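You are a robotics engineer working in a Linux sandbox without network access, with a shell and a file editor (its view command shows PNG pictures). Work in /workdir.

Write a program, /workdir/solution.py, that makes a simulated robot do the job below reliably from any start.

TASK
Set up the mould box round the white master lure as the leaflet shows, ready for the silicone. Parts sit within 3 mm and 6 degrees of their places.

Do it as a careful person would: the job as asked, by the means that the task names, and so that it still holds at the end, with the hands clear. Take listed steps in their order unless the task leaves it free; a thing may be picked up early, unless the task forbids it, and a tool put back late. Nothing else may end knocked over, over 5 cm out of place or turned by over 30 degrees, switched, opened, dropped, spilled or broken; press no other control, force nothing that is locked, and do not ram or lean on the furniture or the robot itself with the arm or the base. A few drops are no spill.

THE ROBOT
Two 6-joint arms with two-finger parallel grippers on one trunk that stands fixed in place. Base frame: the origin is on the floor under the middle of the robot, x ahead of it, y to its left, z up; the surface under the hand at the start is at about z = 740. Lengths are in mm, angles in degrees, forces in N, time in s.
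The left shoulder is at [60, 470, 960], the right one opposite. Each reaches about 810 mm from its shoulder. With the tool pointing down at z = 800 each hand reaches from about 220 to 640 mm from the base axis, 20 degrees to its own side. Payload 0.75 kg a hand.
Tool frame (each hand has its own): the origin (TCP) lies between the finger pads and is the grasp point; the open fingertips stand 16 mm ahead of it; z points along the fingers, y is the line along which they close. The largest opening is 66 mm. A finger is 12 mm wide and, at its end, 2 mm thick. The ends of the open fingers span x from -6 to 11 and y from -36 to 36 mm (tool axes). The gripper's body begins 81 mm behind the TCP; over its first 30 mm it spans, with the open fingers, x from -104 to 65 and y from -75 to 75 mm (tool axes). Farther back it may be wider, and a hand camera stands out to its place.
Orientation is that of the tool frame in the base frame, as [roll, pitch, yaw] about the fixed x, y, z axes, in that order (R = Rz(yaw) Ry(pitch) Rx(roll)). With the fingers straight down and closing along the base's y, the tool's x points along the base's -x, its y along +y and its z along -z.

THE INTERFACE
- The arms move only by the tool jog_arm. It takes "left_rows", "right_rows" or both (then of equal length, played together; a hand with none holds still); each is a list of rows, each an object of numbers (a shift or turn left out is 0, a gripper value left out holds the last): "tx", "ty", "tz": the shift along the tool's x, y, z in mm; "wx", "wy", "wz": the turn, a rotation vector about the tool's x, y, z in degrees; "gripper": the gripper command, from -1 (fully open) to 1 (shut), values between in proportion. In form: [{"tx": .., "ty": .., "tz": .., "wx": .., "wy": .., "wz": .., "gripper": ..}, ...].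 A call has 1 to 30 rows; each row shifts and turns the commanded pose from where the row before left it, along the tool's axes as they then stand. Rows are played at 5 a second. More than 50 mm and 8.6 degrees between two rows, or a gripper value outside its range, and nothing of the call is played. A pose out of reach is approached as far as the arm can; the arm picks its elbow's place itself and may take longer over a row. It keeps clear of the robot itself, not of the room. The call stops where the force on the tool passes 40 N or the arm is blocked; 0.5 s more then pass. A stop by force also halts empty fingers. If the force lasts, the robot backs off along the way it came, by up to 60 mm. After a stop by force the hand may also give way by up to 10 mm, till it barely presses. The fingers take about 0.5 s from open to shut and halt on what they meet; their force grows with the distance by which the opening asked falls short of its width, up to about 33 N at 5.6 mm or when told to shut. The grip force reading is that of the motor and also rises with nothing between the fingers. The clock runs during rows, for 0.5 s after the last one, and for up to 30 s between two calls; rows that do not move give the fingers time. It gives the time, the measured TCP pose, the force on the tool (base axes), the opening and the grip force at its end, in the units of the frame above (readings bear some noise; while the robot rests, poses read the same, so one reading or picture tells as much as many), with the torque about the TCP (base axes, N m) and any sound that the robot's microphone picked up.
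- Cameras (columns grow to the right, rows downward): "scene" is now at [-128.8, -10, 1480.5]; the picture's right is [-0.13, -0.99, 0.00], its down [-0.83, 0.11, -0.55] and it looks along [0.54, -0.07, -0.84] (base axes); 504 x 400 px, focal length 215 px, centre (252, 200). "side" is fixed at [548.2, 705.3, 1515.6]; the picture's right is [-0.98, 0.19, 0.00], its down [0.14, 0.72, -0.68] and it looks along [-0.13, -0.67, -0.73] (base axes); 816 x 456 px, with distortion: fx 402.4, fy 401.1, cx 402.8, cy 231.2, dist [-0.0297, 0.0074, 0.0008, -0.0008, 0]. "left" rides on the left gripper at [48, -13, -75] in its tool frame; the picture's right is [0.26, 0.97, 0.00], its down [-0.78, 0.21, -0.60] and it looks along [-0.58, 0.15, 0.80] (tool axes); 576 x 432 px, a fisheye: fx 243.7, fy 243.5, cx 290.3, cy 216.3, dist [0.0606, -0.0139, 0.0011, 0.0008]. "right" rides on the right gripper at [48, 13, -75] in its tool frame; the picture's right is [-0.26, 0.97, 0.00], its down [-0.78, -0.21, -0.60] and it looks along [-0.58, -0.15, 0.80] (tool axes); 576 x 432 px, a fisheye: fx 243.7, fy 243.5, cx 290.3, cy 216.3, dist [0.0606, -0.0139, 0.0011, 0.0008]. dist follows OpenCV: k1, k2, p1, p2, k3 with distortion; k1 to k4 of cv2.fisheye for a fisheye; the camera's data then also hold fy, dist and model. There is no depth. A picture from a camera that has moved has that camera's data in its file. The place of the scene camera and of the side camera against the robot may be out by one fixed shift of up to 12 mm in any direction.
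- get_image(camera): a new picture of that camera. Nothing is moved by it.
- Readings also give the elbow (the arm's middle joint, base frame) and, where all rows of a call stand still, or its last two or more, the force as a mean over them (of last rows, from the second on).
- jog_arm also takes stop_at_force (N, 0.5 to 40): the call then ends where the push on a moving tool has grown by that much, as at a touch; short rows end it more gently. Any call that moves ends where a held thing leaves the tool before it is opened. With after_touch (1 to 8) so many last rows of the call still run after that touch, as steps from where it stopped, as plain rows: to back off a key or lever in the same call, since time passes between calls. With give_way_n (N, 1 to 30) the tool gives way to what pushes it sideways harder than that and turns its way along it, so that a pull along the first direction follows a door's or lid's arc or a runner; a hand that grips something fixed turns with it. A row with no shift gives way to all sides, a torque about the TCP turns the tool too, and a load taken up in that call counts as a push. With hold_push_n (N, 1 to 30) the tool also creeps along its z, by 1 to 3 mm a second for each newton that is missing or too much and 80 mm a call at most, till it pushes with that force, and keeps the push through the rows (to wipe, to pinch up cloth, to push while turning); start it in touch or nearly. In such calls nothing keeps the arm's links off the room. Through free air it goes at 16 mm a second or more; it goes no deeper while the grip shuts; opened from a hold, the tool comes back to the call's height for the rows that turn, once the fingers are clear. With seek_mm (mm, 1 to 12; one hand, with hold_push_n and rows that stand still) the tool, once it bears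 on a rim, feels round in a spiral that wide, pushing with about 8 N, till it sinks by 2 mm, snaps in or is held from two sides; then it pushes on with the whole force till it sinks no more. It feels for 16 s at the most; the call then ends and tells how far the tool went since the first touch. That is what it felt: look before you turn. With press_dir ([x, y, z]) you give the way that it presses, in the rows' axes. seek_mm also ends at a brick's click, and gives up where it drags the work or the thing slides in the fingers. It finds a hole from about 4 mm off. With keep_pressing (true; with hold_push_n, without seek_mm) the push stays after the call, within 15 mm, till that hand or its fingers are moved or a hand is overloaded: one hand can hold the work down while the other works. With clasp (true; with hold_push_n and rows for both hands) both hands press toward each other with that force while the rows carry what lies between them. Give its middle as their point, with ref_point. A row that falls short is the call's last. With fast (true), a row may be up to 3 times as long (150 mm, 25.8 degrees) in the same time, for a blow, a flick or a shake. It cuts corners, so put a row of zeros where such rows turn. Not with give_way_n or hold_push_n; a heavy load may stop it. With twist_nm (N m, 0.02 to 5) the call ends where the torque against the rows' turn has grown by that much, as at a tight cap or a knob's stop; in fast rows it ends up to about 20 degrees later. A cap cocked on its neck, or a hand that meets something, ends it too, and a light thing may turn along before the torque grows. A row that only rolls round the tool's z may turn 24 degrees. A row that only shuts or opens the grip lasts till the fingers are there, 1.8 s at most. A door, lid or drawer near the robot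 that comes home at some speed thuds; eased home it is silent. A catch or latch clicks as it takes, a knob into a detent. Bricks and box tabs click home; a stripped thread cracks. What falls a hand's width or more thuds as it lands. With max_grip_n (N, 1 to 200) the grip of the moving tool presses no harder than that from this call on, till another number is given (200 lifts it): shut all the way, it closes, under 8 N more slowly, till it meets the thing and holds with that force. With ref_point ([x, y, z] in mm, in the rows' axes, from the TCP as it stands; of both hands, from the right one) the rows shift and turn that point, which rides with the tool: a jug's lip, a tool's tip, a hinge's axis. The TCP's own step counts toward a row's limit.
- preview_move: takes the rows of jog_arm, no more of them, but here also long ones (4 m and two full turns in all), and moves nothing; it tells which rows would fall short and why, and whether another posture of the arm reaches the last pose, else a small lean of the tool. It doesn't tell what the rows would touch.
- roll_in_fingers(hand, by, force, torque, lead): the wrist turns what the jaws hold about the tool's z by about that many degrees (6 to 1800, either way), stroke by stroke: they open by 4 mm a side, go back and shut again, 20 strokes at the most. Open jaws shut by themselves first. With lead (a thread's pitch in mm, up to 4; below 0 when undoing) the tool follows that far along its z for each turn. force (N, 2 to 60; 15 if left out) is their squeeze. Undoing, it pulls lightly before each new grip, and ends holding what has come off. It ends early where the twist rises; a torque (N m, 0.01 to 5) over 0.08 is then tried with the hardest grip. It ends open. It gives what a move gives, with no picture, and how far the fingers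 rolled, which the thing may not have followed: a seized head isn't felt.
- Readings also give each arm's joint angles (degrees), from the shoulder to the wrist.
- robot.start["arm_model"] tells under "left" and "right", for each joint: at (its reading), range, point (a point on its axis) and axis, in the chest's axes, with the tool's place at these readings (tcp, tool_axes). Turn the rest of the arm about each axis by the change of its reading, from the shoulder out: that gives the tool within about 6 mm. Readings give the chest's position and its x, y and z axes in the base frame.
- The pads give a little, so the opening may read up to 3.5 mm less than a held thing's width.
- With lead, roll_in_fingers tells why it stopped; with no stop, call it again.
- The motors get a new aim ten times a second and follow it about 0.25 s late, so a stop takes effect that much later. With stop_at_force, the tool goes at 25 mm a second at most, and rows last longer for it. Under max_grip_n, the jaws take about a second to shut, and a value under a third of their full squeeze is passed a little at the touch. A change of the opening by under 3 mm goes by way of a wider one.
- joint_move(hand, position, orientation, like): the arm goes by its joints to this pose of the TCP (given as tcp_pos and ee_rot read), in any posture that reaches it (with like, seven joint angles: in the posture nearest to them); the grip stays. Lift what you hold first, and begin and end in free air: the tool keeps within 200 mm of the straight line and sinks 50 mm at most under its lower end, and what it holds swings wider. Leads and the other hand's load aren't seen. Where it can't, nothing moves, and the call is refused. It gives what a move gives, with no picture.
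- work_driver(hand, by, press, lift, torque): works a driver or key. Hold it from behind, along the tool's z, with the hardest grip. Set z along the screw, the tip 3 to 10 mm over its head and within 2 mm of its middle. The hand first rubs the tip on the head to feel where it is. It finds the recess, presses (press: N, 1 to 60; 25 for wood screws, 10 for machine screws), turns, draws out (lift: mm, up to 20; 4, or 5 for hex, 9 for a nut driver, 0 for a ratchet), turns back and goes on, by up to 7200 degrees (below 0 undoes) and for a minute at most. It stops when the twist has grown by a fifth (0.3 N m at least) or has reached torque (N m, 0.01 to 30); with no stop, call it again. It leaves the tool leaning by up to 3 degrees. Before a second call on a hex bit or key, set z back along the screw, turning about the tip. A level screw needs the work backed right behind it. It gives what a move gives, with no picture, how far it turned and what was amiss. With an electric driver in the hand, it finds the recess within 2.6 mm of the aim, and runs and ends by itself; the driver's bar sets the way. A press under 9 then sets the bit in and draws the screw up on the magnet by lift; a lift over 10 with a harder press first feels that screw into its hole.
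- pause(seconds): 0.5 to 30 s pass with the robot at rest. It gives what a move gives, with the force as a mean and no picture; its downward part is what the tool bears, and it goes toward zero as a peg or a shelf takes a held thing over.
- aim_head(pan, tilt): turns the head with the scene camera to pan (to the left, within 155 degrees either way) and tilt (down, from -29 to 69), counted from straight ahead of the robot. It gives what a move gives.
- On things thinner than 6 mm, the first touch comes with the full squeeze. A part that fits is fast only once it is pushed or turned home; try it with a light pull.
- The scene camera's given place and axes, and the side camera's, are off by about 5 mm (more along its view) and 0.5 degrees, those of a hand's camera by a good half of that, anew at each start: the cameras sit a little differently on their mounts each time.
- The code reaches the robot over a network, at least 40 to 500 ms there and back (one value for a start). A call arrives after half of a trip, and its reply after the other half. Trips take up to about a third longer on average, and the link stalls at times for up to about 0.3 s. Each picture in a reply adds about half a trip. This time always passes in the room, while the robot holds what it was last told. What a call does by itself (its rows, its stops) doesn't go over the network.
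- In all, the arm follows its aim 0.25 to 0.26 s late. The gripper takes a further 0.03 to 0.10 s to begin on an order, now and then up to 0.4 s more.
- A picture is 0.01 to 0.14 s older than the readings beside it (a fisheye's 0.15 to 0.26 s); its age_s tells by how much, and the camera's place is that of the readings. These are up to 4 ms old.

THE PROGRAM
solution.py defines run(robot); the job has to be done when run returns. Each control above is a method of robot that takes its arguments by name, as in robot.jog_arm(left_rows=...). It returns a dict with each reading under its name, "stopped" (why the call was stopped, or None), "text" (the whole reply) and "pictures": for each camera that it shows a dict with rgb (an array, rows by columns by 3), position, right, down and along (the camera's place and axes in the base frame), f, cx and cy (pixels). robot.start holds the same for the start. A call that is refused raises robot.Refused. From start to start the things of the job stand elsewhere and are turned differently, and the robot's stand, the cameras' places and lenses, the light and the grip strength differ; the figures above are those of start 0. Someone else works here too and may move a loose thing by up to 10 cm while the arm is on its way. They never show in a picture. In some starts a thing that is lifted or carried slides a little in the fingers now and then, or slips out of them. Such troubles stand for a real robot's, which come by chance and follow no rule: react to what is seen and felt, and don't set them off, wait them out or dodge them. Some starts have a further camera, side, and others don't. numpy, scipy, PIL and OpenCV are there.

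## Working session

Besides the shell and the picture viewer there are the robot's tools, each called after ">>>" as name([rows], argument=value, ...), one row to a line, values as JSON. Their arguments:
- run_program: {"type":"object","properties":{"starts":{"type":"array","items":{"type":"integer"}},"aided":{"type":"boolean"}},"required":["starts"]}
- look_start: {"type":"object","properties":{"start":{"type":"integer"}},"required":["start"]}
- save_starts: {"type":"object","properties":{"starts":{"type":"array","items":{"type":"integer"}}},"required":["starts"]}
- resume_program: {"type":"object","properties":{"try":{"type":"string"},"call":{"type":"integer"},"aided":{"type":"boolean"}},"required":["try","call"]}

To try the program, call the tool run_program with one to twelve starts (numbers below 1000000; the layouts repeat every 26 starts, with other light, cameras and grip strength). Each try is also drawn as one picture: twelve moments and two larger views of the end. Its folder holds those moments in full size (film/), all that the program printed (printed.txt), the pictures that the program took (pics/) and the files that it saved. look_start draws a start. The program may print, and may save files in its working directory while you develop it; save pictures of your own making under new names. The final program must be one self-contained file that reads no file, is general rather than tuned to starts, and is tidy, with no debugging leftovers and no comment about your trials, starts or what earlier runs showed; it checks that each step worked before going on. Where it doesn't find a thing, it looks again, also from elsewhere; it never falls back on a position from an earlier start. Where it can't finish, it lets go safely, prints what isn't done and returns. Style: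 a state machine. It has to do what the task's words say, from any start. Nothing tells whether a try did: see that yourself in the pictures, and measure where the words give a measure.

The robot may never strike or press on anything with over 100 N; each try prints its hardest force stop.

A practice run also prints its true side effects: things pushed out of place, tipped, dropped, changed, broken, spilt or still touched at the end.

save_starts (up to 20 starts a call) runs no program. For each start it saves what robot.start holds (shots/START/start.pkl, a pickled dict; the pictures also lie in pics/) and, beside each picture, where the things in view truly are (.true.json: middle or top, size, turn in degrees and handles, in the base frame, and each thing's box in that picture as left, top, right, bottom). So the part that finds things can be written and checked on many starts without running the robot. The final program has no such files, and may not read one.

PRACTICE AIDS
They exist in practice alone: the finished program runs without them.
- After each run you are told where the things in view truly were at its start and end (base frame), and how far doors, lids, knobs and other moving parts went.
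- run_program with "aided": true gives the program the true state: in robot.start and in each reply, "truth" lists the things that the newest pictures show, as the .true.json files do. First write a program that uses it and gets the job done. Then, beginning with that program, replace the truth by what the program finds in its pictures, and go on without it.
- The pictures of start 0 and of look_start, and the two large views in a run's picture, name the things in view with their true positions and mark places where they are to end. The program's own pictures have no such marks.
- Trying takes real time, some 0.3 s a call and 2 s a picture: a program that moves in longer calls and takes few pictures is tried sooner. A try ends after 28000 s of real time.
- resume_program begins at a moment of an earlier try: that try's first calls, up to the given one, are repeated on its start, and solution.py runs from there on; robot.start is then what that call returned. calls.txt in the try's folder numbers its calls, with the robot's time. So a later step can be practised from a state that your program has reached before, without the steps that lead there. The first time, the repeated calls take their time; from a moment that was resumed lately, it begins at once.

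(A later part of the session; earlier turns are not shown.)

```bash
cd /workdir; cat parts/0* parts/10_math.py parts/20_shapes.py parts/25_parts.py
```

```text
import collections
import copy
import enum
import itertools

import cv2
import numpy as np
from scipy.ndimage import gaussian_filter1d
from scipy.optimize import least_squares, linear_sum_assignment
from scipy.spatial import ConvexHull
from scipy.spatial.transform import Rotation

cv2.setNumThreads(1)
RNG = np.random.default_rng(0)

# ---------------------------------------------------------------- poses (mm, degrees)

X, Y, Z = np.eye(3)
FLAT = np.array([1, 1, 0, 0, 0, 1])
norm = np.linalg.norm


def unit(v):
    return v / (norm(v, axis=-1, keepdims=True) + 1e-12)


def rot(w):
    return cv2.Rodrigues(np.radians(np.asarray(w, float)))[0]


def rx(a):
    return rot(X * a)


def ry(a):
    return rot(Y * a)


def rz(a):
    return rot(Z * a)


def rotvec(R):
    return np.degrees(Rotation.from_matrix(R).as_rotvec())


def pose(R=None, p=(0, 0, 0)):
    T = np.eye(4)
    if R is not None:
        T[:3, :3] = R
    T[:3, 3] = p
    return T


def shift(*p):
    return pose(None, np.hstack(p))


def inv(T):
    return pose(T[:3, :3].T, -T[:3, :3].T @ T[:3, 3])


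def apply(T, points):
    return np.asarray(points, float) @ T[:3, :3].T + T[:3, 3]


def step(d):
    """The pose that shifts by d[:3] and turns by d[3:]."""
    return pose(rot(d[3:]), d[:3])


def gap(A, B):
    """The step that leads from pose A to pose B, in A's axes."""
    D = inv(A) @ B
    return np.r_[D[:3, 3], rotvec(D[:3, :3])]


def nudge(T, d):
    """T shifted and turned about its own origin, along the base's axes."""
    return pose(rot(d[3:]) @ T[:3, :3], T[:3, 3] + d[:3])


def heading(v):
    return np.degrees(np.arctan2(v[1], v[0]))


def angle(a, b):
    return np.degrees(np.arccos(np.clip(unit(a) @ unit(b), -1, 1)))


def wrap(a):
    return (a + 180.) % 360. - 180.


def turn_onto(a, b):
    """The least rotation that takes direction a to direction b."""
    return rot(unit(np.cross(a, b)) * angle(a, b))


# ---------------------------------------------------------------- the arms' kinematics

HANDS = {'left': -1, 'right': 1}
DOWN = np.diag([-1., 1, -1])
UPPER_ARM, ELBOW_BEND, FOREARM, WRIST_TO_TCP = 305.85, 11.225, 300., 199.75


def shoulder(hand):
    return np.array([60., -470. * HANDS[hand], 960.])


def links(hand, q):
    """The tool's pose, each joint's axis, and a point on each axis."""
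    s, base = HANDS[hand], shoulder(hand)
    waist = rz(s * q[0])
    fore = waist @ ry(q[1] + q[2])
    rolled = fore @ rz(s * q[3])
    R = rolled @ ry(q[4]) @ rz(s * q[5])
    elbow = base + waist @ ry(q[1] + ELBOW_BEND)[:, 2] * UPPER_ARM
    wrist = elbow + fore[:, 2] * FOREARM
    axes = np.array([s * Z, waist[:, 1], waist[:, 1], s * fore[:, 2], rolled[:, 1], s * R[:, 2]])
    return pose(R, wrist + R[:, 2] * WRIST_TO_TCP), axes, np.array([base, base, elbow, wrist, wrist, wrist])


def forward(hand, q):
    return links(hand, q)[0]


def inverse(hand, T):
    """Joint angles for one tool pose or a stack of them; the elbow is straight where a pose is out of reach."""
    s = HANDS[hand]
    w = T[..., :3, 3] - T[..., :3, 2] * WRIST_TO_TCP - shoulder(hand)
    c = np.clip(((w * w).sum(-1) - UPPER_ARM ** 2 - FOREARM ** 2) / (2 * UPPER_ARM * FOREARM), -1, 1)
    bend, waist = np.arccos(c), np.arctan2(w[..., 1], w[..., 0])
    lean = (np.arctan2(np.hypot(w[..., 0], w[..., 1]), w[..., 2])
            - np.arctan2(FOREARM * np.sin(bend), UPPER_ARM + FOREARM * c))
    across = np.stack([-np.sin(waist), np.cos(waist), 0 * waist], -1)
    fore = np.stack([np.cos(waist) * np.sin(lean + bend), np.sin(waist) * np.sin(lean + bend), np.cos(lean + bend)], -1)
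    M = np.stack([np.cross(across, fore), across, fore], -2) @ T[..., :3, :3]
    q = np.stack([s * waist, lean, bend, s * np.arctan2(M[..., 1, 2], M[..., 0, 2]),
                  np.arccos(np.clip(M[..., 2, 2], -1, 1)), s * np.arctan2(M[..., 2, 1], -M[..., 2, 0])], -1)
    return np.degrees(q) + (0, -ELBOW_BEND, ELBOW_BEND, 0, 0, 0)


def strain(q, slack=0.):
    """How awkward postures are; infinite beyond the joints' ranges, at full stretch or with a straight wrist."""
    waist, lean, elbow, roll, pitch, spin = np.moveaxis(q, -1, 0)
    fold = 110 + 8 * np.cos(np.radians(spin))
    room = np.min([115 - np.abs(waist), 68.8 - lean, elbow - 23, 150 - elbow, 125 - np.abs(roll), pitch - 18, fold - pitch,
                   166 - np.abs(spin)], 0)
    cost = (np.maximum([(48 - elbow) / 18, (40 - pitch) / 18, (lean - 64) / 3], 0) ** 2).sum(0) + .3 * (spin / 170) ** 4
    return np.where(room + slack > 0, cost, np.inf)


def gravity_load(hand, q):
    """The torque (N m) that the arm's own weight puts on each joint."""
    T, axes, points = links(hand, q)
    masses = ((1, .8, .3 * points[1] + .7 * points[2]), (2, .75, .4 * points[2] + .6 * points[3]),
              (5, .75, apply(T, (-20, 0, -100))))
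    load = np.zeros(6)
    for last, mass, at in masses:
        load[:last + 1] += (np.cross(at - points, -9.81e-3 * mass * Z) * axes).sum(1)[:last + 1]
    return load


# ---------------------------------------------------------------- shapes

class Solid:
    """A convex piece of a shape."""

    def __init__(self, points):
        hull = ConvexHull(np.asarray(points, float))
        self.planes = np.unique(hull.equations.round(4), axis=0)
        self.points = hull.points[hull.vertices]
        self.middle = (self.points.min(0) + self.points.max(0)) / 2
        self.radius = norm(self.points - self.middle, axis=1).max()

    def distance(self, points):
        return (points @ self.planes[:, :3].T + self.planes[:, 3]).max(-1)

    def hides(self, eye, points, grow=0.):
        """Which of the points lie behind this solid as seen from the eye."""
        hidden = np.zeros(len(points), bool)
        near = norm(np.cross(unit(points - eye), self.middle - eye), axis=1) < self.radius + 3 * abs(grow)
        if near.any():
            a = self.planes[:, :3] @ eye + self.planes[:, 3] - grow
            b = points[near] @ self.planes[:, :3].T + self.planes[:, 3] - grow
            t = a / (a - b + 1e-12)
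            enter = np.where(a > 0, np.where(b < 0, t, 9), 0).max(1)
            hidden[near] = enter < np.where((a <= 0) & (b > 0), t, 1).min(1)
        return hidden


def block(xs, ys, zs):
    return Solid(list(itertools.product(xs, ys, zs)))


def rectangle(x, y, at=(0, 0)):
    return np.array([(x, -y), (x, y), (-x, y), (-x, -y)], float) + at


def circle(radius, at=(0, 0), count=16):
    a = np.arange(count) * 2 * np.pi / count
    return radius * np.c_[np.cos(a), np.sin(a)] + at


def crease(a, b, face, other, spacing=2.5):
    """Samples along an edge: point, direction and the normals of the faces that meet there."""
    a, b = np.asarray(a, float), np.asarray(b, float)
    count = max(1, int(round(norm(b - a) / spacing)))
    along = (np.arange(count)[:, None] + .5) / count
    return np.hstack([a + along * (b - a), np.tile(np.r_[unit(b - a), face, other], (count, 1))])


def rim(outline, z, face=Z, spacing=2.5):
    """The creases round an anticlockwise outline; a clockwise one is the rim of a hole."""
    ends = np.c_[outline, np.full(len(outline), z)]
    return np.vstack([crease(a, b, face, unit(np.cross(b - a, Z)), spacing) for a, b in zip(ends, np.roll(ends, -1, 0))])


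def prism(outline, low, high, spacing=2.5, upright_spacing=2.5):
    outline = np.asarray(outline, float)
    sides = unit(np.cross(np.c_[np.roll(outline, -1, 0) - outline, np.zeros(len(outline))], Z))
    upright = [crease((*p, low), (*p, high), a, b, upright_spacing)
               for p, a, b in zip(outline, sides, np.roll(sides, 1, 0)) if np.cross(b, a)[2] > .5]
    return np.vstack([rim(outline, high, Z, spacing), rim(outline, low, -Z, spacing), *upright])


def rounded(creases, by):
    """The creases drawn in as far as rounded edges seem to be."""
    face, other = creases[:, 6:9], creases[:, 9:]
    return np.hstack([creases[:, :3] - by * (face + other) / (1 + (face * other).sum(1, keepdims=True)), creases[:, 3:]])


def apply_to_creases(T, creases):
    return np.hstack([apply(T, creases[:, :3]), (creases[:, 3:].reshape(-1, 3) @ T[:3, :3].T).reshape(-1, 9)])


def polyhedron(points, spacing=1.5):
    """The creases of the convex body round the points."""
    hull = ConvexHull(points)
    faces = hull.equations[:, :3]
    return np.vstack([crease(*hull.points[np.delete(hull.simplices[i], k)], faces[i], faces[j], spacing)
                      for i, around in enumerate(hull.neighbors) for k, j in enumerate(around)
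                      if i < j and faces[i] @ faces[j] < .9999])


def skin_of(rings):
    """Pairs of neighbouring points, each with its normal, on the smooth body through a stack of closed rings."""
    normals = unit(np.cross(np.roll(rings, -1, 1) - np.roll(rings, 1, 1), np.gradient(rings, axis=0)))
    grid = np.dstack([rings, normals])
    return np.vstack([np.dstack([grid, np.roll(grid, 1, 1)]).reshape(-1, 12),
                      np.dstack([grid[1:, ::4], grid[:-1, ::4]]).reshape(-1, 12)])


class Shape:
    """What a thing looks like and the room it takes: creases, a smooth skin, convex solids."""

    def __init__(self, solids, creases=(), skin=()):
        self.solids = solids
        self.creases = np.vstack([np.zeros((0, 12)), *creases])
        self.skin = np.vstack([np.zeros((0, 12)), *skin])
        self.corners = np.vstack([s.points for s in solids])
        self.radius = norm(self.corners, axis=1).max()

    def hides(self, eye, points, grow=0.):
        return np.any([s.hides(eye, points, grow) for s in self.solids], 0)

    def outline(self, eye):
        """Points and directions of the edges seen from the eye, and which of them border the background."""
        c = self.creases
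        sight = unit(eye - c[:, :3])
        front = np.c_[(sight * c[:, 6:9]).sum(1), (sight * c[:, 9:]).sum(1)]
        sharp = (c[:, 6:9] * c[:, 9:]).sum(1) < .8
        seen = (front.max(1) > .02) & (sharp | (front.min(1) < 0) | (c[:, 6:9] == c[:, 9:]).all(1))
        a, b = (((eye - self.skin[:, i:i + 3]) * self.skin[:, i + 3:i + 6]).sum(1) for i in (0, 6))
        grazed = a * b < 0
        share = (a[grazed] / (a - b)[grazed])[:, None]
        contour = self.skin[grazed, :6] * (1 - share) + self.skin[grazed, 6:] * share
        points = np.vstack([c[seen, :3], contour[:, :3]])
        outward = np.vstack([c[seen, 6:9] + c[seen, 9:], contour[:, 3:]])
        along = np.vstack([c[seen, 3:6], unit(np.cross(eye - contour[:, :3], contour[:, 3:]))])
        along[(np.cross(along, points - eye) * outward).sum(1) < 0] *= -1
        border = np.r_[front[seen].min(1) < 0, np.ones(grazed.sum(), bool)]
        clear = ~self.hides(eye, points, -.5)
        return points[clear], along[clear], border[clear]


def finger_solids(side):
    """One finger, with the inner face of its tip at y = 0."""
    blade = [(-1.2, 0, 16), (9, 0, 16), (-1.2, 1.5, 16), (9.4, 1.5, 16),
             (-27, 7, -57.5), (20, 5.4, -39.5), (21, 24.5, -41.5), (-8, 28, -59.5), (20, 7.5, -59.5)]
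    knuckle = [(x, y, z) for x, z in circle(10.5, (17.5, -51), 12) for y in (7, 28.5)]
    root = list(itertools.product((-22, 19.5), (7.3, 29), (-57.5, -82)))
    return [Solid(np.array(points) * (1, side, 1)) for points in (blade, knuckle, root)]


FINGERS = {side: Shape(finger_solids(side)) for side in (1, -1)}
TIP = np.array([4., 0, 16])


def at_tip(d):
    """A step about the point between the fingertips, in the tool's axes."""
    return shift(TIP) @ step(d) @ shift(-TIP)


def finger_poses(tool, opening):
    return [(FINGERS[side], tool @ shift(0, side * opening / 2, 0)) for side in (1, -1)]


def finger_outline(opening):
    """The finger edges that stand out against the background in the hand's own camera."""
    lines = []
    for side in (1, -1):
        edges = [((-2.94, .52, 10.5), (-24.7, 6.48, -51.5)), ((9.83, 1.55, 12.5), (16.85, 16.64, -22.5))]
        lines += [crease(*((np.array(e) + (0, opening / 2, 0)) * (1, side, 1)), X, X, 1.5) for e in edges]
    return Shape([block((0, 1), (0, 1), (90, 91))], lines)


# ---------------------------------------------------------------- the parts, each about its own middle

TABLE, BOARD = 740., 749.
PLATE_TOP, RECESS_DEPTH, SOCKET_DEPTH = 11.25, 2.3, 11.
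SOCKETS = [(x, y) for x in (103, -103) for y in (32, -32)]
BED_TOP, HOLE_DEPTH, POCKET_DEPTH = 8., 8.5, 6.
BED_RISE = 2 * BED_TOP - RECESS_DEPTH
HOLES = [(x, y) for x in (-79, 66.2) for y in (19, -19)]
CAVITY_X = [-84.5, -83, -80, -76, -70, -62, -54, -45, -35, -25, -12, 0, 15, 30, 45, 58, 62, 65]
CAVITY_LEFT = [1.2, 3.5, 7.2, 9.9, 12.3, 14.7, 16.6, 18.6, 20.6, 21.2, 20.1, 18.4, 15.2, 11.8, 8.5, 5.5, 4.2, 1.8]
CAVITY_RIGHT = [-.8, -2.8, -5.5, -7.8, -11, -14.4, -16.4, -17.1, -17.5, -17.6, -17.2, -16.8, -14.6, -12, -9.6, -7.1, -5.4, -2.4]


def plate_shape():
    top, floor = PLATE_TOP, PLATE_TOP - RECESS_DEPTH
    solids = [block((-135, 135), (-60, 60), (-top, top - SOCKET_DEPTH)), block((-92.5, 92.5), (-29.5, 29.5), (0, floor)),
              block((-100.5, 100.5), (-21.5, 21.5), (0, floor))]
    creases = [prism(rectangle(135, 60), -top, top, 4)]
    for s in (1, -1):
        solids += [block((-135, 135), (s * 42.5, s * 60), (0, top)), block((s * 113.5, s * 135), (-60, 60), (0, top)),
                   block((-92.5, 92.5), (s * 29.5, s * 60), (0, top)), block((s * 100.5, s * 135), (-21.5, 21.5), (0, top))]
        for a, b, inward in (((-90, 29.5), (90, 29.5), -Y), ((100.5, -20), (100.5, 20), -X)):
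            a, b = s * np.array(a), s * np.array(b)
            creases += [crease((*a, floor), (*b, floor), s * inward, s * inward, 4),
                        crease((*a, top), (*b, top), -s * inward, -s * inward, 4)]
    for x, y in SOCKETS:
        edge = rim(rectangle(10.5, 10.5, (x, y))[::-1], top)
        creases.append(edge[(np.abs(edge[:, 0]) > 100.5) | (np.abs(edge[:, 1]) > 29.5)])
    return Shape(solids, creases)


def bed_shape():
    corner = [(100, 21), (92.1, 21), (92.1, 29)]
    half = [(x, -y) for x, y in corner[::-1]] + corner
    cavity = list(zip(CAVITY_X, CAVITY_LEFT)) + list(zip(CAVITY_X, CAVITY_RIGHT))[::-1]
    pocket = [(69.2, 4.7), (98.5, 10.6), (98.5, -10.6), (69.2, -4.7)]
    holes = [cavity, pocket] + [circle(5, at)[::-1] for at in HOLES]
    return Shape([block((-100, 100), (-21, 21), (-8, 8)), block((-92.1, 92.1), (-29, 29), (-8, 8))],
                 [prism(half + [(-x, -y) for x, y in half], -8, 8, 3)] + [rim(np.array(h), BED_TOP, Z, 3) for h in holes])


def lure_shape():
    x = np.r_[-83.9, -83.5, np.arange(-82.5, 64, 2), 64.4, 64.9]
    left, right = (np.interp(x, CAVITY_X, side) for side in (CAVITY_LEFT, CAVITY_RIGHT))
    half, a = np.maximum((left - right) / 2 - .9, .4)[:, None], np.arange(24) * np.pi / 12
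    rings = np.stack([x[:, None] + 0 * a, (left + right)[:, None] / 2 + half * np.cos(a), .54 * half * np.sin(a)], -1)
    rings -= LURE_AT
    return Shape([Solid(rings[i:j:4, ::3].reshape(-1, 3) * (1, .92, .92)) for i, j in ((1, 46), (45, 78))],
                 skin=[skin_of(rings)])


def wedge_shape():
    points = np.array([(x, side * y, z - 9.5) for side in (1, -1) for x, y, z in (
        (-14, 3.8, 0), (14, 10, 0), (-14, 3.7, 10), (14, 10, 11), (-12.9, 2.5, 13.9), (12.3, 7.8, 18.6))])
    return Shape([Solid(points)], [polyhedron(points)])


def peg_shape():
    def ring(radius, z):
        return np.c_[circle(radius), np.full(16, z)]
    shoulder_rim = rim(circle(4.15), 8.4)
    shoulder_rim[:, 6:9] = unit(shoulder_rim[:, 9:] + .7 * Z)
    return Shape([Solid(np.vstack([ring(4, -10.5), ring(4.15, 8.4), ring(2.6, 10.5)]))],
                 [rim(circle(4), -10.5, -Z), shoulder_rim, rim(circle(2.6), 10.5)],
                 [skin_of(np.array([ring(4 + .15 * k, -10 + 18 * k) for k in np.linspace(0, 1, 13)]))])


def post_shape():
    side = [(9.85, -9.85), (9.85, -3.2), (5.4, -3.2), (5.4, 3.2), (9.85, 3.2)]
    outline = [(rz(90 * k) @ (x, y, 0))[:2] for k in range(4) for x, y in side]
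    bars = [block((s * 3.2, s * 9.85), (t * 3.2, t * 9.85), (-31, 31)) for s in (1, -1) for t in (1, -1)]
    return Shape([block((-5.4, 5.4), (-5.4, 5.4), (-31, 31))] + bars, [rounded(prism(outline, -31, 31, 1.5, 4), .2)])


def wall_shape(half):
    points = np.array([(s * x, t * y, z) for s in (1, -1) for t in (1, -1) for z in (25, -25)
                       for x, y in ((half - 1.3, 2.3), (half, 1.3))])
    return Shape([Solid(points)], [rounded(polyhedron(points, 2.5), .17)])


def board_shape(fittings):
    """A wooden board, its top at z = 0, with blocks (x, y, half length, half width, height) on it."""
    boxes = [((0, 0, 145, 120), -9, 0)] + [(f[:4], 0, f[4]) for f in fittings]
    return Shape([block((x - a, x + a), (y - b, y + b), (low, high)) for (x, y, a, b), low, high in boxes],
                 [prism(rectangle(a, b, (x, y)), low, high, 4) for (x, y, a, b), low, high in boxes])


LURE_AT = np.array([-9.5, 1.7, 0])
PLATE, BED = plate_shape(), bed_shape()
LURE, WEDGE, PEG, POST = lure_shape(), wedge_shape(), peg_shape(), post_shape()
LONG_WALL, SHORT_WALL = wall_shape(97.1), wall_shape(26.1)
PARTS_BOARD = board_shape([(100, 0, 15, 90, 7)])
WALLS_BOARD = board_shape([(-85, 0, 21, 105, 7)] + [(x + side * 7, end * y, 4, 15, 12) for side in (1, -1) for end in (1, -1)
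                                                    for x, y in ((-15, 55), (50, 60), (115, 60))])
LANDMARKS = {'plate': PLATE, 'parts board': PARTS_BOARD, 'walls board': WALLS_BOARD}
RACK = [(kind, pose(rz(-90), (x, y, 28))) for kind, x, y in (
    ('short wall', -15, 55), ('short wall', -15, -55), ('long wall', 50, 0), ('long wall', 115, 0))]

cat: 'parts/0*': No such file or directory
```

```bash
cd /workdir; cat parts/70_job.py
```

```text
# ---------------------------------------------------------------- the job

State = enum.Enum('State', 'SURVEY CHOOSE SEARCH APPROACH GRASP CARRY SEAT SET_DOWN CHECK INSPECT RECOVER FINISH DONE')
FIRST_LOOKS = ((300, 470, 960, 0, -5), (500, 460, 940, 0, 5), (540, 300, 950, 0, 15), (470, 150, 940, 10, 10),
               (330, 170, 950, 10, -5), (390, 320, 940, 0, -5))
COUNTS = collections.Counter(place.kind for places in places_in_order() for place in places)
MOST_CHOICES, MOST_SETBACKS, MOST_TAPS = 120, 24, 14
# The bed's way into its recess: x, y and z of its leading corner from the seat, then its roll and pitch.
TUCK = ((-3.5, -3.5, 5, 4, 2), (-3.5, -3.5, -3, 4, 2), (3.5, -3.5, -5, 4, 1), (3.5, 3, -5, 3, 0), (3, 3, -5, 0, 0))
LOOSE_GRIP = 2


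def misfit(kind, T, seat):
    """The shift, and the turn about its middle, that bring a part to the nearest form of its seat."""
    if kind.name == 'peg':
        return np.r_[seat[:3, 3] - T[:3, 3], rotvec(turn_onto(T[:3, 2], seat[:3, 2]))]
    turn = min((rotvec((seat @ S)[:3, :3] @ T[:3, :3].T) for S in kind.symmetries), key=norm)
    return np.r_[seat[:3, 3] - T[:3, 3], turn]


def foot_moves(kind, T, off):
    """How far a step moves the underside of a part sideways, and how far down, at the most."""
    foot = kind.cloud @ T[:3, :3].T
    moves = off[:3] + np.cross(np.radians(off[3:]), foot[foot[:, 2] < foot[:, 2].min() + 5])
    return norm(moves[:, :2], axis=1).max(), -moves[:, 2].min()


def coverage(scene, views, points, but=()):
    """How well each point has been seen: 1 for each clear view from near by."""
    things = scene.things(but)
    return sum((view.sees(points, things) * np.minimum(300 / norm(points - view.eye, axis=1), 1) ** 4 for view in views), np.zeros(len(points)))


class Job:
    def __init__(self, robot):
        self.robot, self.scene = robot, Scene()
        self.arms = [Arm(robot, hand) for hand in HANDS]
        self.arm, self.part, self.place, self.seat_pose, self.stops = self.arms[0], None, None, None, []
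        self.calibration, self.drift = None, np.eye(4)
        self.choices, self.setbacks, self.unsure = 0, 0, False
        self.wanted, self.sought, self.lost = None, set(), {}

    def run(self):
        state = State.SURVEY
        while state is not State.DONE:
            try:
                state = getattr(self, state.name.lower())()
            except (Setback, self.robot.Refused) as trouble:
                print(f'{state.name}: {trouble}')
                self.setbacks, self.unsure = self.setbacks + 1, True
                state = State.RECOVER if self.setbacks < MOST_SETBACKS + 4 else State.FINISH

    # ---- moving and looking

    def travel(self, arm, tool):
        for other in self.arms:
            if other is not arm:
                self.park(other)
        self.arm = arm
        if not arm.follow(route(self.scene, arm, arm.joints_for(tool))):
            raise Setback('the arm was stopped on its way')

    def park(self, arm):
        if np.abs(arm.joints - arm.home).max() > 5:
            self.arm = arm
            if not arm.follow(route(self.scene, arm, arm.home), rest=0):
                raise Setback('the arm was stopped on its way home')

    def slide(self, tool, **options):
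        if not self.arm.slide(tool, **options):
            raise Setback('the hand was stopped')

    def look_at(self, points, distances, arms=None, but=()):
        found = viewpoint(self.scene, arms or self.arms, points, distances, but)
        if not found:
            raise Setback('there is no place to look from')
        self.travel(*found)
        self.arm.grip(FULLY_OPEN)
        return self.arm.look()

    def look_over(self, points, views, count, distances=(200, 280), but=()):
        """Adds views of those points that have been seen least."""
        for _ in range(count):
            seen = coverage(self.scene, views, points, but)
            views.append(self.look_at(points[seen <= max(.5, np.percentile(seen, 25))], distances, but=but))

    def table_points(self):
        """Points a little above whatever is on the table."""
        points = apply(self.scene.pose_of('room'), list(itertools.product(range(15, 500, 35), range(80, 1170, 35), [22])))
        points[:, 2] += (Obstacles([self.scene.fixtures['plate']]).floor(points) > 0) * 32
        return points[Obstacles(self.scene.things()).distance(points) > 8]

    def sight_all(self, views):
        def share(pair):
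            view, name = pair
            T = self.calibration.pose_of(name)
            seen = Edges(view.arm.place_view(view), LANDMARKS[name], T, most=2000).count / len(LANDMARKS[name].creases)
            return seen / norm(view.eye - T[:3, 3]) * (2 if name == 'plate' else 1) * (seen > .2)

        pairs = sorted(filter(share, itertools.product(views, LANDMARKS)), key=share, reverse=True)
        for _ in range(2):
            walls = [(KINDS[kind].shape, self.calibration.pose_of('walls board') @ T) for kind, T in RACK]
            pairs = [(view, name) for view, name in pairs if not self.calibration.sight(view, name, LANDMARKS[name], walls)]
        self.scene.fixtures.update({name: (shape, self.calibration.pose_of(name)) for name, shape in LANDMARKS.items()})
        self.scene.parts = [Part(kind, self.scene.pose_of('walls board') @ T, 'walls board') for kind, T in RACK]

    def around(self, but):
        """The things near the plate, where the working arm sees them."""
        return [(shape, self.drift @ T) for shape, T in self.scene.things(['room', 'robot', *but])]

    def anchor(self, view):
        """Finds the plate in a view; the drift then leads from the scene to where this arm sees it."""
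        plate, arm = self.scene.pose_of('plate'), view.arm
        blockers = self.around(['plate', arm.part]) + ([(arm.part.kind.shape, view.tool @ arm.hold)] if arm.part else [])
        for scale, tries in ((1, 1), (3, 3)):
            T = self.drift @ plate
            match = locate(PLATE, T, [view], upright_spread(T, scale * np.array([2.5, 2.5, 1.5, .5, .5, .7])), blockers, tries)
            if match.score > .55 and match.count > 50:
                moved = gap(plate, match.pose) * FLAT
                if norm(moved * (1, 1, 0, 0, 0, 2)) > (6 if arm.part else 2.5):
                    self.scene.move('plate', plate @ step(moved))
                self.drift = match.pose @ inv(self.scene.pose_of('plate'))
                return True
        return False

    def on_plate(self, view):
        """The view, placed by where it shows the plate."""
        self.anchor(view)
        view = copy.copy(view)
        view.pose = inv(self.drift) @ view.pose
        return view

    def holding(self):
        return self.arm.part and self.arm.opening > max(self.stops[0].width - 8, 1.5)

    def fit_hold(self, view, hold, sigmas, tries=2):
        T, part = view.tool @ hold, self.arm.part
        return locate(part.kind.shape, T, [view], spread_about(T, view.tool @ shift(TIP), sigmas), self.around([part]), tries)

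    def check_hold(self, view):
        """Measures how the part lies in the fingers; it counts as having slid only where the picture plainly says so."""
        if not self.holding():
            raise Setback('the part is no longer in the fingers')
        firm = self.fit_hold(view, self.arm.hold, (.4, .3, .4, .4, .5, .6))
        slid = self.fit_hold(view, self.arm.hold, (4, .5, 5, 2, 10, 4), 4)
        match = slid if slid.score > 1.3 * firm.score + 4 / (firm.count + 1) else firm
        if match.score > .3:
            self.arm.hold = inv(view.tool) @ match.pose

    def forget(self, part):
        self.lost[part.kind] = part.pose[:3, 3]
        self.sought.discard(part.kind)
        self.scene.parts.remove(part)

    def judge(self, part, views):
        """The match for a part that should be in its place, and whether it is there."""
        spread = upright_spread(part.pose, (1.5, 1.5, 1, 1.5, 1.5, 1.5))
        match = locate(part.kind.shape, part.pose, views, spread, self.scene.things([part]), tries=2)
        off = misfit(part.kind, match.pose, part.pose)
        aside, raised_by = foot_moves(part.kind, part.pose, off)
        sunk = part.kind.name != 'bed' or (aside < 2 and raised_by < 1.4)
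        return match, match.score > .35 and norm(off[:3]) < 3 and norm(off[3:]) < 6 and sunk

    def take_back(self, part, match):
        """Counts a part as loose again."""
        if part.place:
            part.place.part, part.place = None, None
        part.on = None
        if match.score > .5:
            part.pose = match.pose
        else:
            self.forget(part)

    # ---- seating

    def observe_seat(self):
        view = self.arm.look()
        self.check_hold(view)
        self.anchor(view)
        return self.drift @ self.scene.base_of(self.place) @ self.seat_pose

    def offset(self, T):
        """The step that would bring the held part to the pose."""
        return misfit(self.part.kind, self.arm.tool @ self.arm.hold, T)

    def tool_for(self, T, height):
        """The tool pose that holds the part so high over the pose."""
        return nudge(self.arm.tool @ self.arm.hold, self.offset(shift(0, 0, height) @ T)) @ inv(self.arm.hold)

    def hover(self, T, height):
        for _ in range(3):
            if not self.arm.poise(self.tool_for(T, height)):
                raise Setback('the hand was stopped')
            off = self.offset(shift(0, 0, height) @ T)
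            if foot_moves(self.part.kind, T, off)[0] < .9 and abs(off[2]) < 2:
                break

    def sink(self, T, start):
        """Lowers the part lightly toward the pose, rim by rim; returns the height at which it is held up."""
        kind = self.part.kind
        levels = sorted([rim - 4 for rim in kind.rims] + [36, 18] * ('wall' in kind.name) + [-2], reverse=True)
        for level in (level for level in levels if level < start):
            clear = self.place.outward(self.scene.pose_of('plate')) * 1.2 * ('wall' in kind.name and 0 < level < 20)
            self.slide(self.tool_for(shift(clear) @ T, level), free=False)
            height = -self.offset(T)[2]
            if height > level + 2.3 or level < -1:
                break
        return height

    def tap_in(self, seat):
        """Lowers the part until it enters, taking new aim each time that it meets a rim."""
        kind = self.part.kind
        height = kind.rims[0]
        for tap in range(MOST_TAPS):
            target = shift(rz(137 * tap) @ X * .12 * tap * (tap > 2)) @ seat
            self.hover(target, height + 3)
            height = self.sink(target, height)
            if height < kind.rims[-1] / 2 + kind.drop:
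                return
            seat = self.observe_seat()
            height = kind.rims[0] if tap % 4 == 3 else min([rim for rim in kind.rims if rim > height - 3] or kind.rims[:1])
        raise Setback(f'the {kind.name} would not go into its place')

    def tuck_in(self, seat):
        """Leads the bed in by its far corner, loosely held: along to the end of the recess, over to its side, and flat."""
        along, across, _ = -np.sign(apply(inv(seat), shoulder(self.arm.hand)))
        corner = shift(100 * along, 29 * across, -BED_TOP)
        for count, (x, y, z, roll, pitch) in enumerate(TUCK):
            T = seat @ corner @ pose(rx(-roll * across) @ ry(pitch * along), (x * along, y * across, z)) @ inv(corner)
            self.slide(T @ inv(self.arm.hold), free=z > 0)
            if count == 1:
                self.arm.loosen(LOOSE_GRIP)

    def let_go(self):
        arm = self.arm
        arm.grip(self.stops[1].opening)
        arm.part = None
        self.slide(shift(0, 0, RISE) @ arm.tool)

    # ---- the states

    def survey(self):
        views = []
        for arm in self.arms:
            arm.settle(arm.home)
        for arm in self.arms:
            own, side = [], HANDS[arm.hand]
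            for x, y, z, yaw, lean in FIRST_LOOKS:
                arm.follow([inverse(arm.hand, pose(rz(side * yaw) @ ry(-lean) @ DOWN, (x, -side * y, z)))])
                own.append(arm.look())
            arm.follow([arm.home], rest=0)
            calibrate_mount(arm, own)
            arm.tint = table_tint([arm.place_view(view) for view in own])
            views += own
        self.calibration = Calibration(self.arms, rough_landmarks(views))
        self.sight_all(views)
        find_surroundings(self.scene, [view.arm.place_view(view) for view in views])
        for arm in self.arms:
            for _ in range(2):
                views.append(self.look_at(apply(self.scene.pose_of('plate'), PLATE.creases[::8, :3]), (200, 280), [arm], ['plate']))
                self.sight_all(views[-1:])
        points = self.table_points()
        for _ in range(6):
            unseen = points[coverage(self.scene, views, points) < .8]
            if len(unseen) < 6:
                break
            views.append(self.look_at(unseen, (220, 280)))
            self.sight_all(views[-1:])
        views = [view.arm.place_view(view) for view in views]
        for kind in COUNTS:
            if 'wall' not in kind.name:
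                self.scene.parts += [Part(kind.name, match.pose) for match in find_parts(self.scene, kind, views, COUNTS[kind])]
        return State.CHOOSE

    def choose(self):
        self.choices += 1
        if self.choices > MOST_CHOICES or self.setbacks > MOST_SETBACKS:
            return State.FINISH
        if self.unsure:
            return State.INSPECT
        places = self.scene.next_places()
        if not places:
            return State.FINISH
        for self.wanted in COUNTS:
            if self.wanted not in self.sought and len(self.scene.parts_of(self.wanted)) < COUNTS[self.wanted]:
                return State.SEARCH
        self.wanted = places[0].kind
        parts = [part for part in self.scene.parts_of(self.wanted) if not part.place]
        if not parts:
            return State.SEARCH
        found = plan(self.scene, self.arms, parts, places) or plan_clearing(self.scene, self.arms, parts[0])
        if not found:
            self.forget(parts[0])
            raise Setback(f'no way was found to move the {self.wanted.name}')
        self.part, self.place, self.stops = found
        self.drift = np.eye(4)
        return State.APPROACH

    def search(self):
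        kind, views, points = self.wanted, [], self.table_points()
        self.sought.add(kind)
        near = norm(points - self.lost.get(kind, np.inf), axis=1) < 140
        for region, looks, least in [(points[near], 3, .55)] * int(near.any()) + [(points, 4, .55), (points, 4, .5), (points, 4, .42)]:
            self.look_over(region, views, looks)
            missing = COUNTS[kind] - len(self.scene.parts_of(kind))
            found = [match for match in find_parts(self.scene, kind, views, missing, (False, True)) if match.score > least]
            self.scene.parts += [Part(kind.name, match.pose) for match in found]
            if len(found) == missing:
                return State.CHOOSE
        print(f'A {kind.name} was not found.')
        self.setbacks += 5
        return State.CHOOSE

    def approach(self):
        part, stop = self.part, self.stops[0]
        hover, planned = shift(0, 0, RISE) @ stop.tool, part.pose
        roomy = Obstacles(self.scene.things()).from_fingers([hover], FULLY_OPEN) > 10
        if not roomy:
            stop.arm.grip(stop.opening)
        self.travel(stop.arm, hover)
        stop.arm.grip(FULLY_OPEN if roomy else stop.opening)
        view = stop.arm.look()
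        match = refit(self.scene, part, [view], 1.2 if part.on == 'walls board' and follow_board(self.scene, part.on, view) else 3.5)
        if match.score < .4:
            self.forget(part)
            print(f'The {part.kind.name} is not where it was.')
            return State.CHOOSE
        moved = misfit(part.kind, planned, match.pose)
        part.pose = nudge(planned, moved)
        self.stops[0] = stop._replace(pose=part.pose @ inv(planned) @ stop.pose)
        return State.GRASP if norm(moved[:3]) < 7 and norm(moved[3:]) < 12 else State.CHOOSE

    def grasp(self):
        arm, part, stop = self.arm, self.part, self.stops[0]
        arm.grip(stop.opening)
        for height in (30, 16, 5, 0):
            self.slide(shift(0, 0, height) @ stop.tool, free=height > 5)
        view = arm.look()
        match = locate(part.kind.shape, part.pose, [view], upright_spread(part.pose, (1.5, 1.5, .5, .5, .5, 1)), self.scene.things([part]))
        seen = (match.pose if match.score > .4 else part.pose) @ inv(part.pose) @ stop.tool
        for opening in (0, min(FULLY_OPEN, stop.width + 10), 0) if stop.askew.any() else (0,):
            arm.grip(opening)
        if not max(stop.width - 6, 1.5) < arm.opening < min(stop.width + 5 + norm(stop.askew) / 2, FULLY_OPEN - 1):
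            raise Setback(f'the {part.kind.name} was not gripped')
        off = at_tip(gap(arm.tool @ shift(TIP), seen @ shift(TIP)) * (1, 0, 1, 0, 1, 0))
        holds = [off @ at_tip(-stop.askew * share) @ inv(stop.grip) for share in np.linspace(0, 1, 1 + int(norm(stop.askew) / 4))]
        arm.part, arm.hold, part.on = part, holds[0], None
        self.slide(shift(0, 0, RISE) @ arm.tool)
        view = arm.look()
        arm.hold = max(holds, key=lambda hold: merit(self.fit_hold(view, hold, (1, 1, 1, 1.5, 1.5, 1.5))))
        self.check_hold(view)
        return State.CARRY

    def carry(self):
        arm, part = self.arm, self.part
        around, held = Obstacles(self.scene.things([part])), (inv(arm.hold), self.stops[0].width)
        seating = bool(self.place) and len(self.stops) == 2
        goals = self.scene.seats(self.place) if seating else [stop.pose for stop in self.stops[1:2]]
        stop = goals and Station(part.kind, goals, [arm], around, LEAVING, held).cheapest()
        if not stop:
            seating, stop = False, Station(part.kind, free_spots(self.scene, part), [arm], around, LEAVING, held).cheapest()
        stop = stop or self.stops[0]
        self.stops[1:] = [stop]
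        self.travel(arm, shift(0, 0, part.kind.rise if seating else RISE) @ stop.tool)
        return State.SEAT if seating else State.SET_DOWN

    def seat(self):
        part = self.part
        self.seat_pose = inv(self.scene.base_of(self.place)) @ self.stops[1].pose
        self.slide(self.tool_for(self.observe_seat(), part.kind.rims[0] + 9))
        (self.tuck_in if part.kind.name == 'bed' else self.tap_in)(self.observe_seat())
        part.pose, part.on = self.scene.base_of(self.place) @ self.seat_pose, 'plate'
        self.let_go()
        return State.CHECK

    def set_down(self):
        arm, spot = self.arm, self.stops[1].pose
        self.check_hold(arm.look())
        for height in (16, 5, -2):
            self.slide(self.tool_for(spot, height), free=height > 5)
        self.part.pose, self.place = shift(-self.offset(spot)[:2], 0) @ spot, None
        self.let_go()
        return State.CHECK

    def check(self):
        part, place, view = self.part, self.place, self.arm.look()
        if not place:
            match = refit(self.scene, part, [view], 3)
            if match.score < .4:
                self.forget(part)
                raise Setback(f'the {part.kind.name} did not stay where it was set down')
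            part.pose = match.pose
            return State.CHOOSE
        match, seated = self.judge(part, [self.on_plate(view)])
        if not seated:
            self.take_back(part, match)
            raise Setback(f'the {part.kind.name} does not sit in its place')
        if part.kind.name == 'bed':
            part.pose = part.pose @ step(gap(part.pose, match.pose) * FLAT / 2)
        part.place, place.part = place, part
        self.unsure = self.unsure or not self.scene.next_places()
        return State.CHOOSE

    def inspect(self):
        placed, views = [part for part in self.scene.parts if part.place], []
        self.look_over(apply(self.scene.pose_of('plate'), PLATE.creases[::8, :3]), views, 2, (190, 250), ['plate', *placed])
        self.drift = np.eye(4)
        if not any(self.anchor(view) for view in views):
            self.look_over(self.table_points(), views, 4)
            find_plate(self.scene, views)
            raise Setback('the plate is not where it was')
        views = [self.on_plate(view) for view in views]
        for part in placed:
            if not self.judge(part, views)[1]:
                close = self.on_plate(self.look_at(apply(part.pose, part.kind.cloud), (130, 170), but=[part]))
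                match, seated = self.judge(part, [close])
                if not seated:
                    print(f'A {part.kind.name} has left its place.')
                    self.take_back(part, match)
        self.unsure = False
        return State.CHOOSE

    def recover(self):
        arm = self.arm
        if 'room' not in self.scene.fixtures:
            return State.SURVEY
        if arm.part and not self.holding():
            arm.part.pose = arm.tool @ arm.hold
            self.forget(arm.part)
            arm.part = None
        if not arm.part:
            arm.grip(min(FULLY_OPEN, arm.opening + 8))
        arm.slide(arm.tool_at(raised(arm, arm.joints, CRUISE)))
        arm.settle(arm.joints)
        self.place, self.stops = None, self.stops[:1]
        return State.CARRY if arm.part else State.CHOOSE

    def finish(self):
        arm = self.arm
        if arm.part:
            points = apply(arm.tool @ arm.hold, arm.part.kind.cloud)
            drop = (points[:, 2] - np.maximum(Obstacles(self.scene.things([arm.part])).floor(points), TABLE)).min()
            arm.slide(shift(0, 0, -drop) @ arm.tool, free=False)
            arm.grip(min(FULLY_OPEN, arm.opening + 10))
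            arm.part = None
        for arm in self.arms:
            arm.slide(arm.tool_at(raised(arm, arm.joints, CRUISE + 40)))
            arm.follow([arm.home])
        for place in self.scene.places:
            if not place.part:
                print(f'Not done: a {place.kind.name} is not in its place.')
        return State.DONE


def run(robot):
    Job(robot).run()
```

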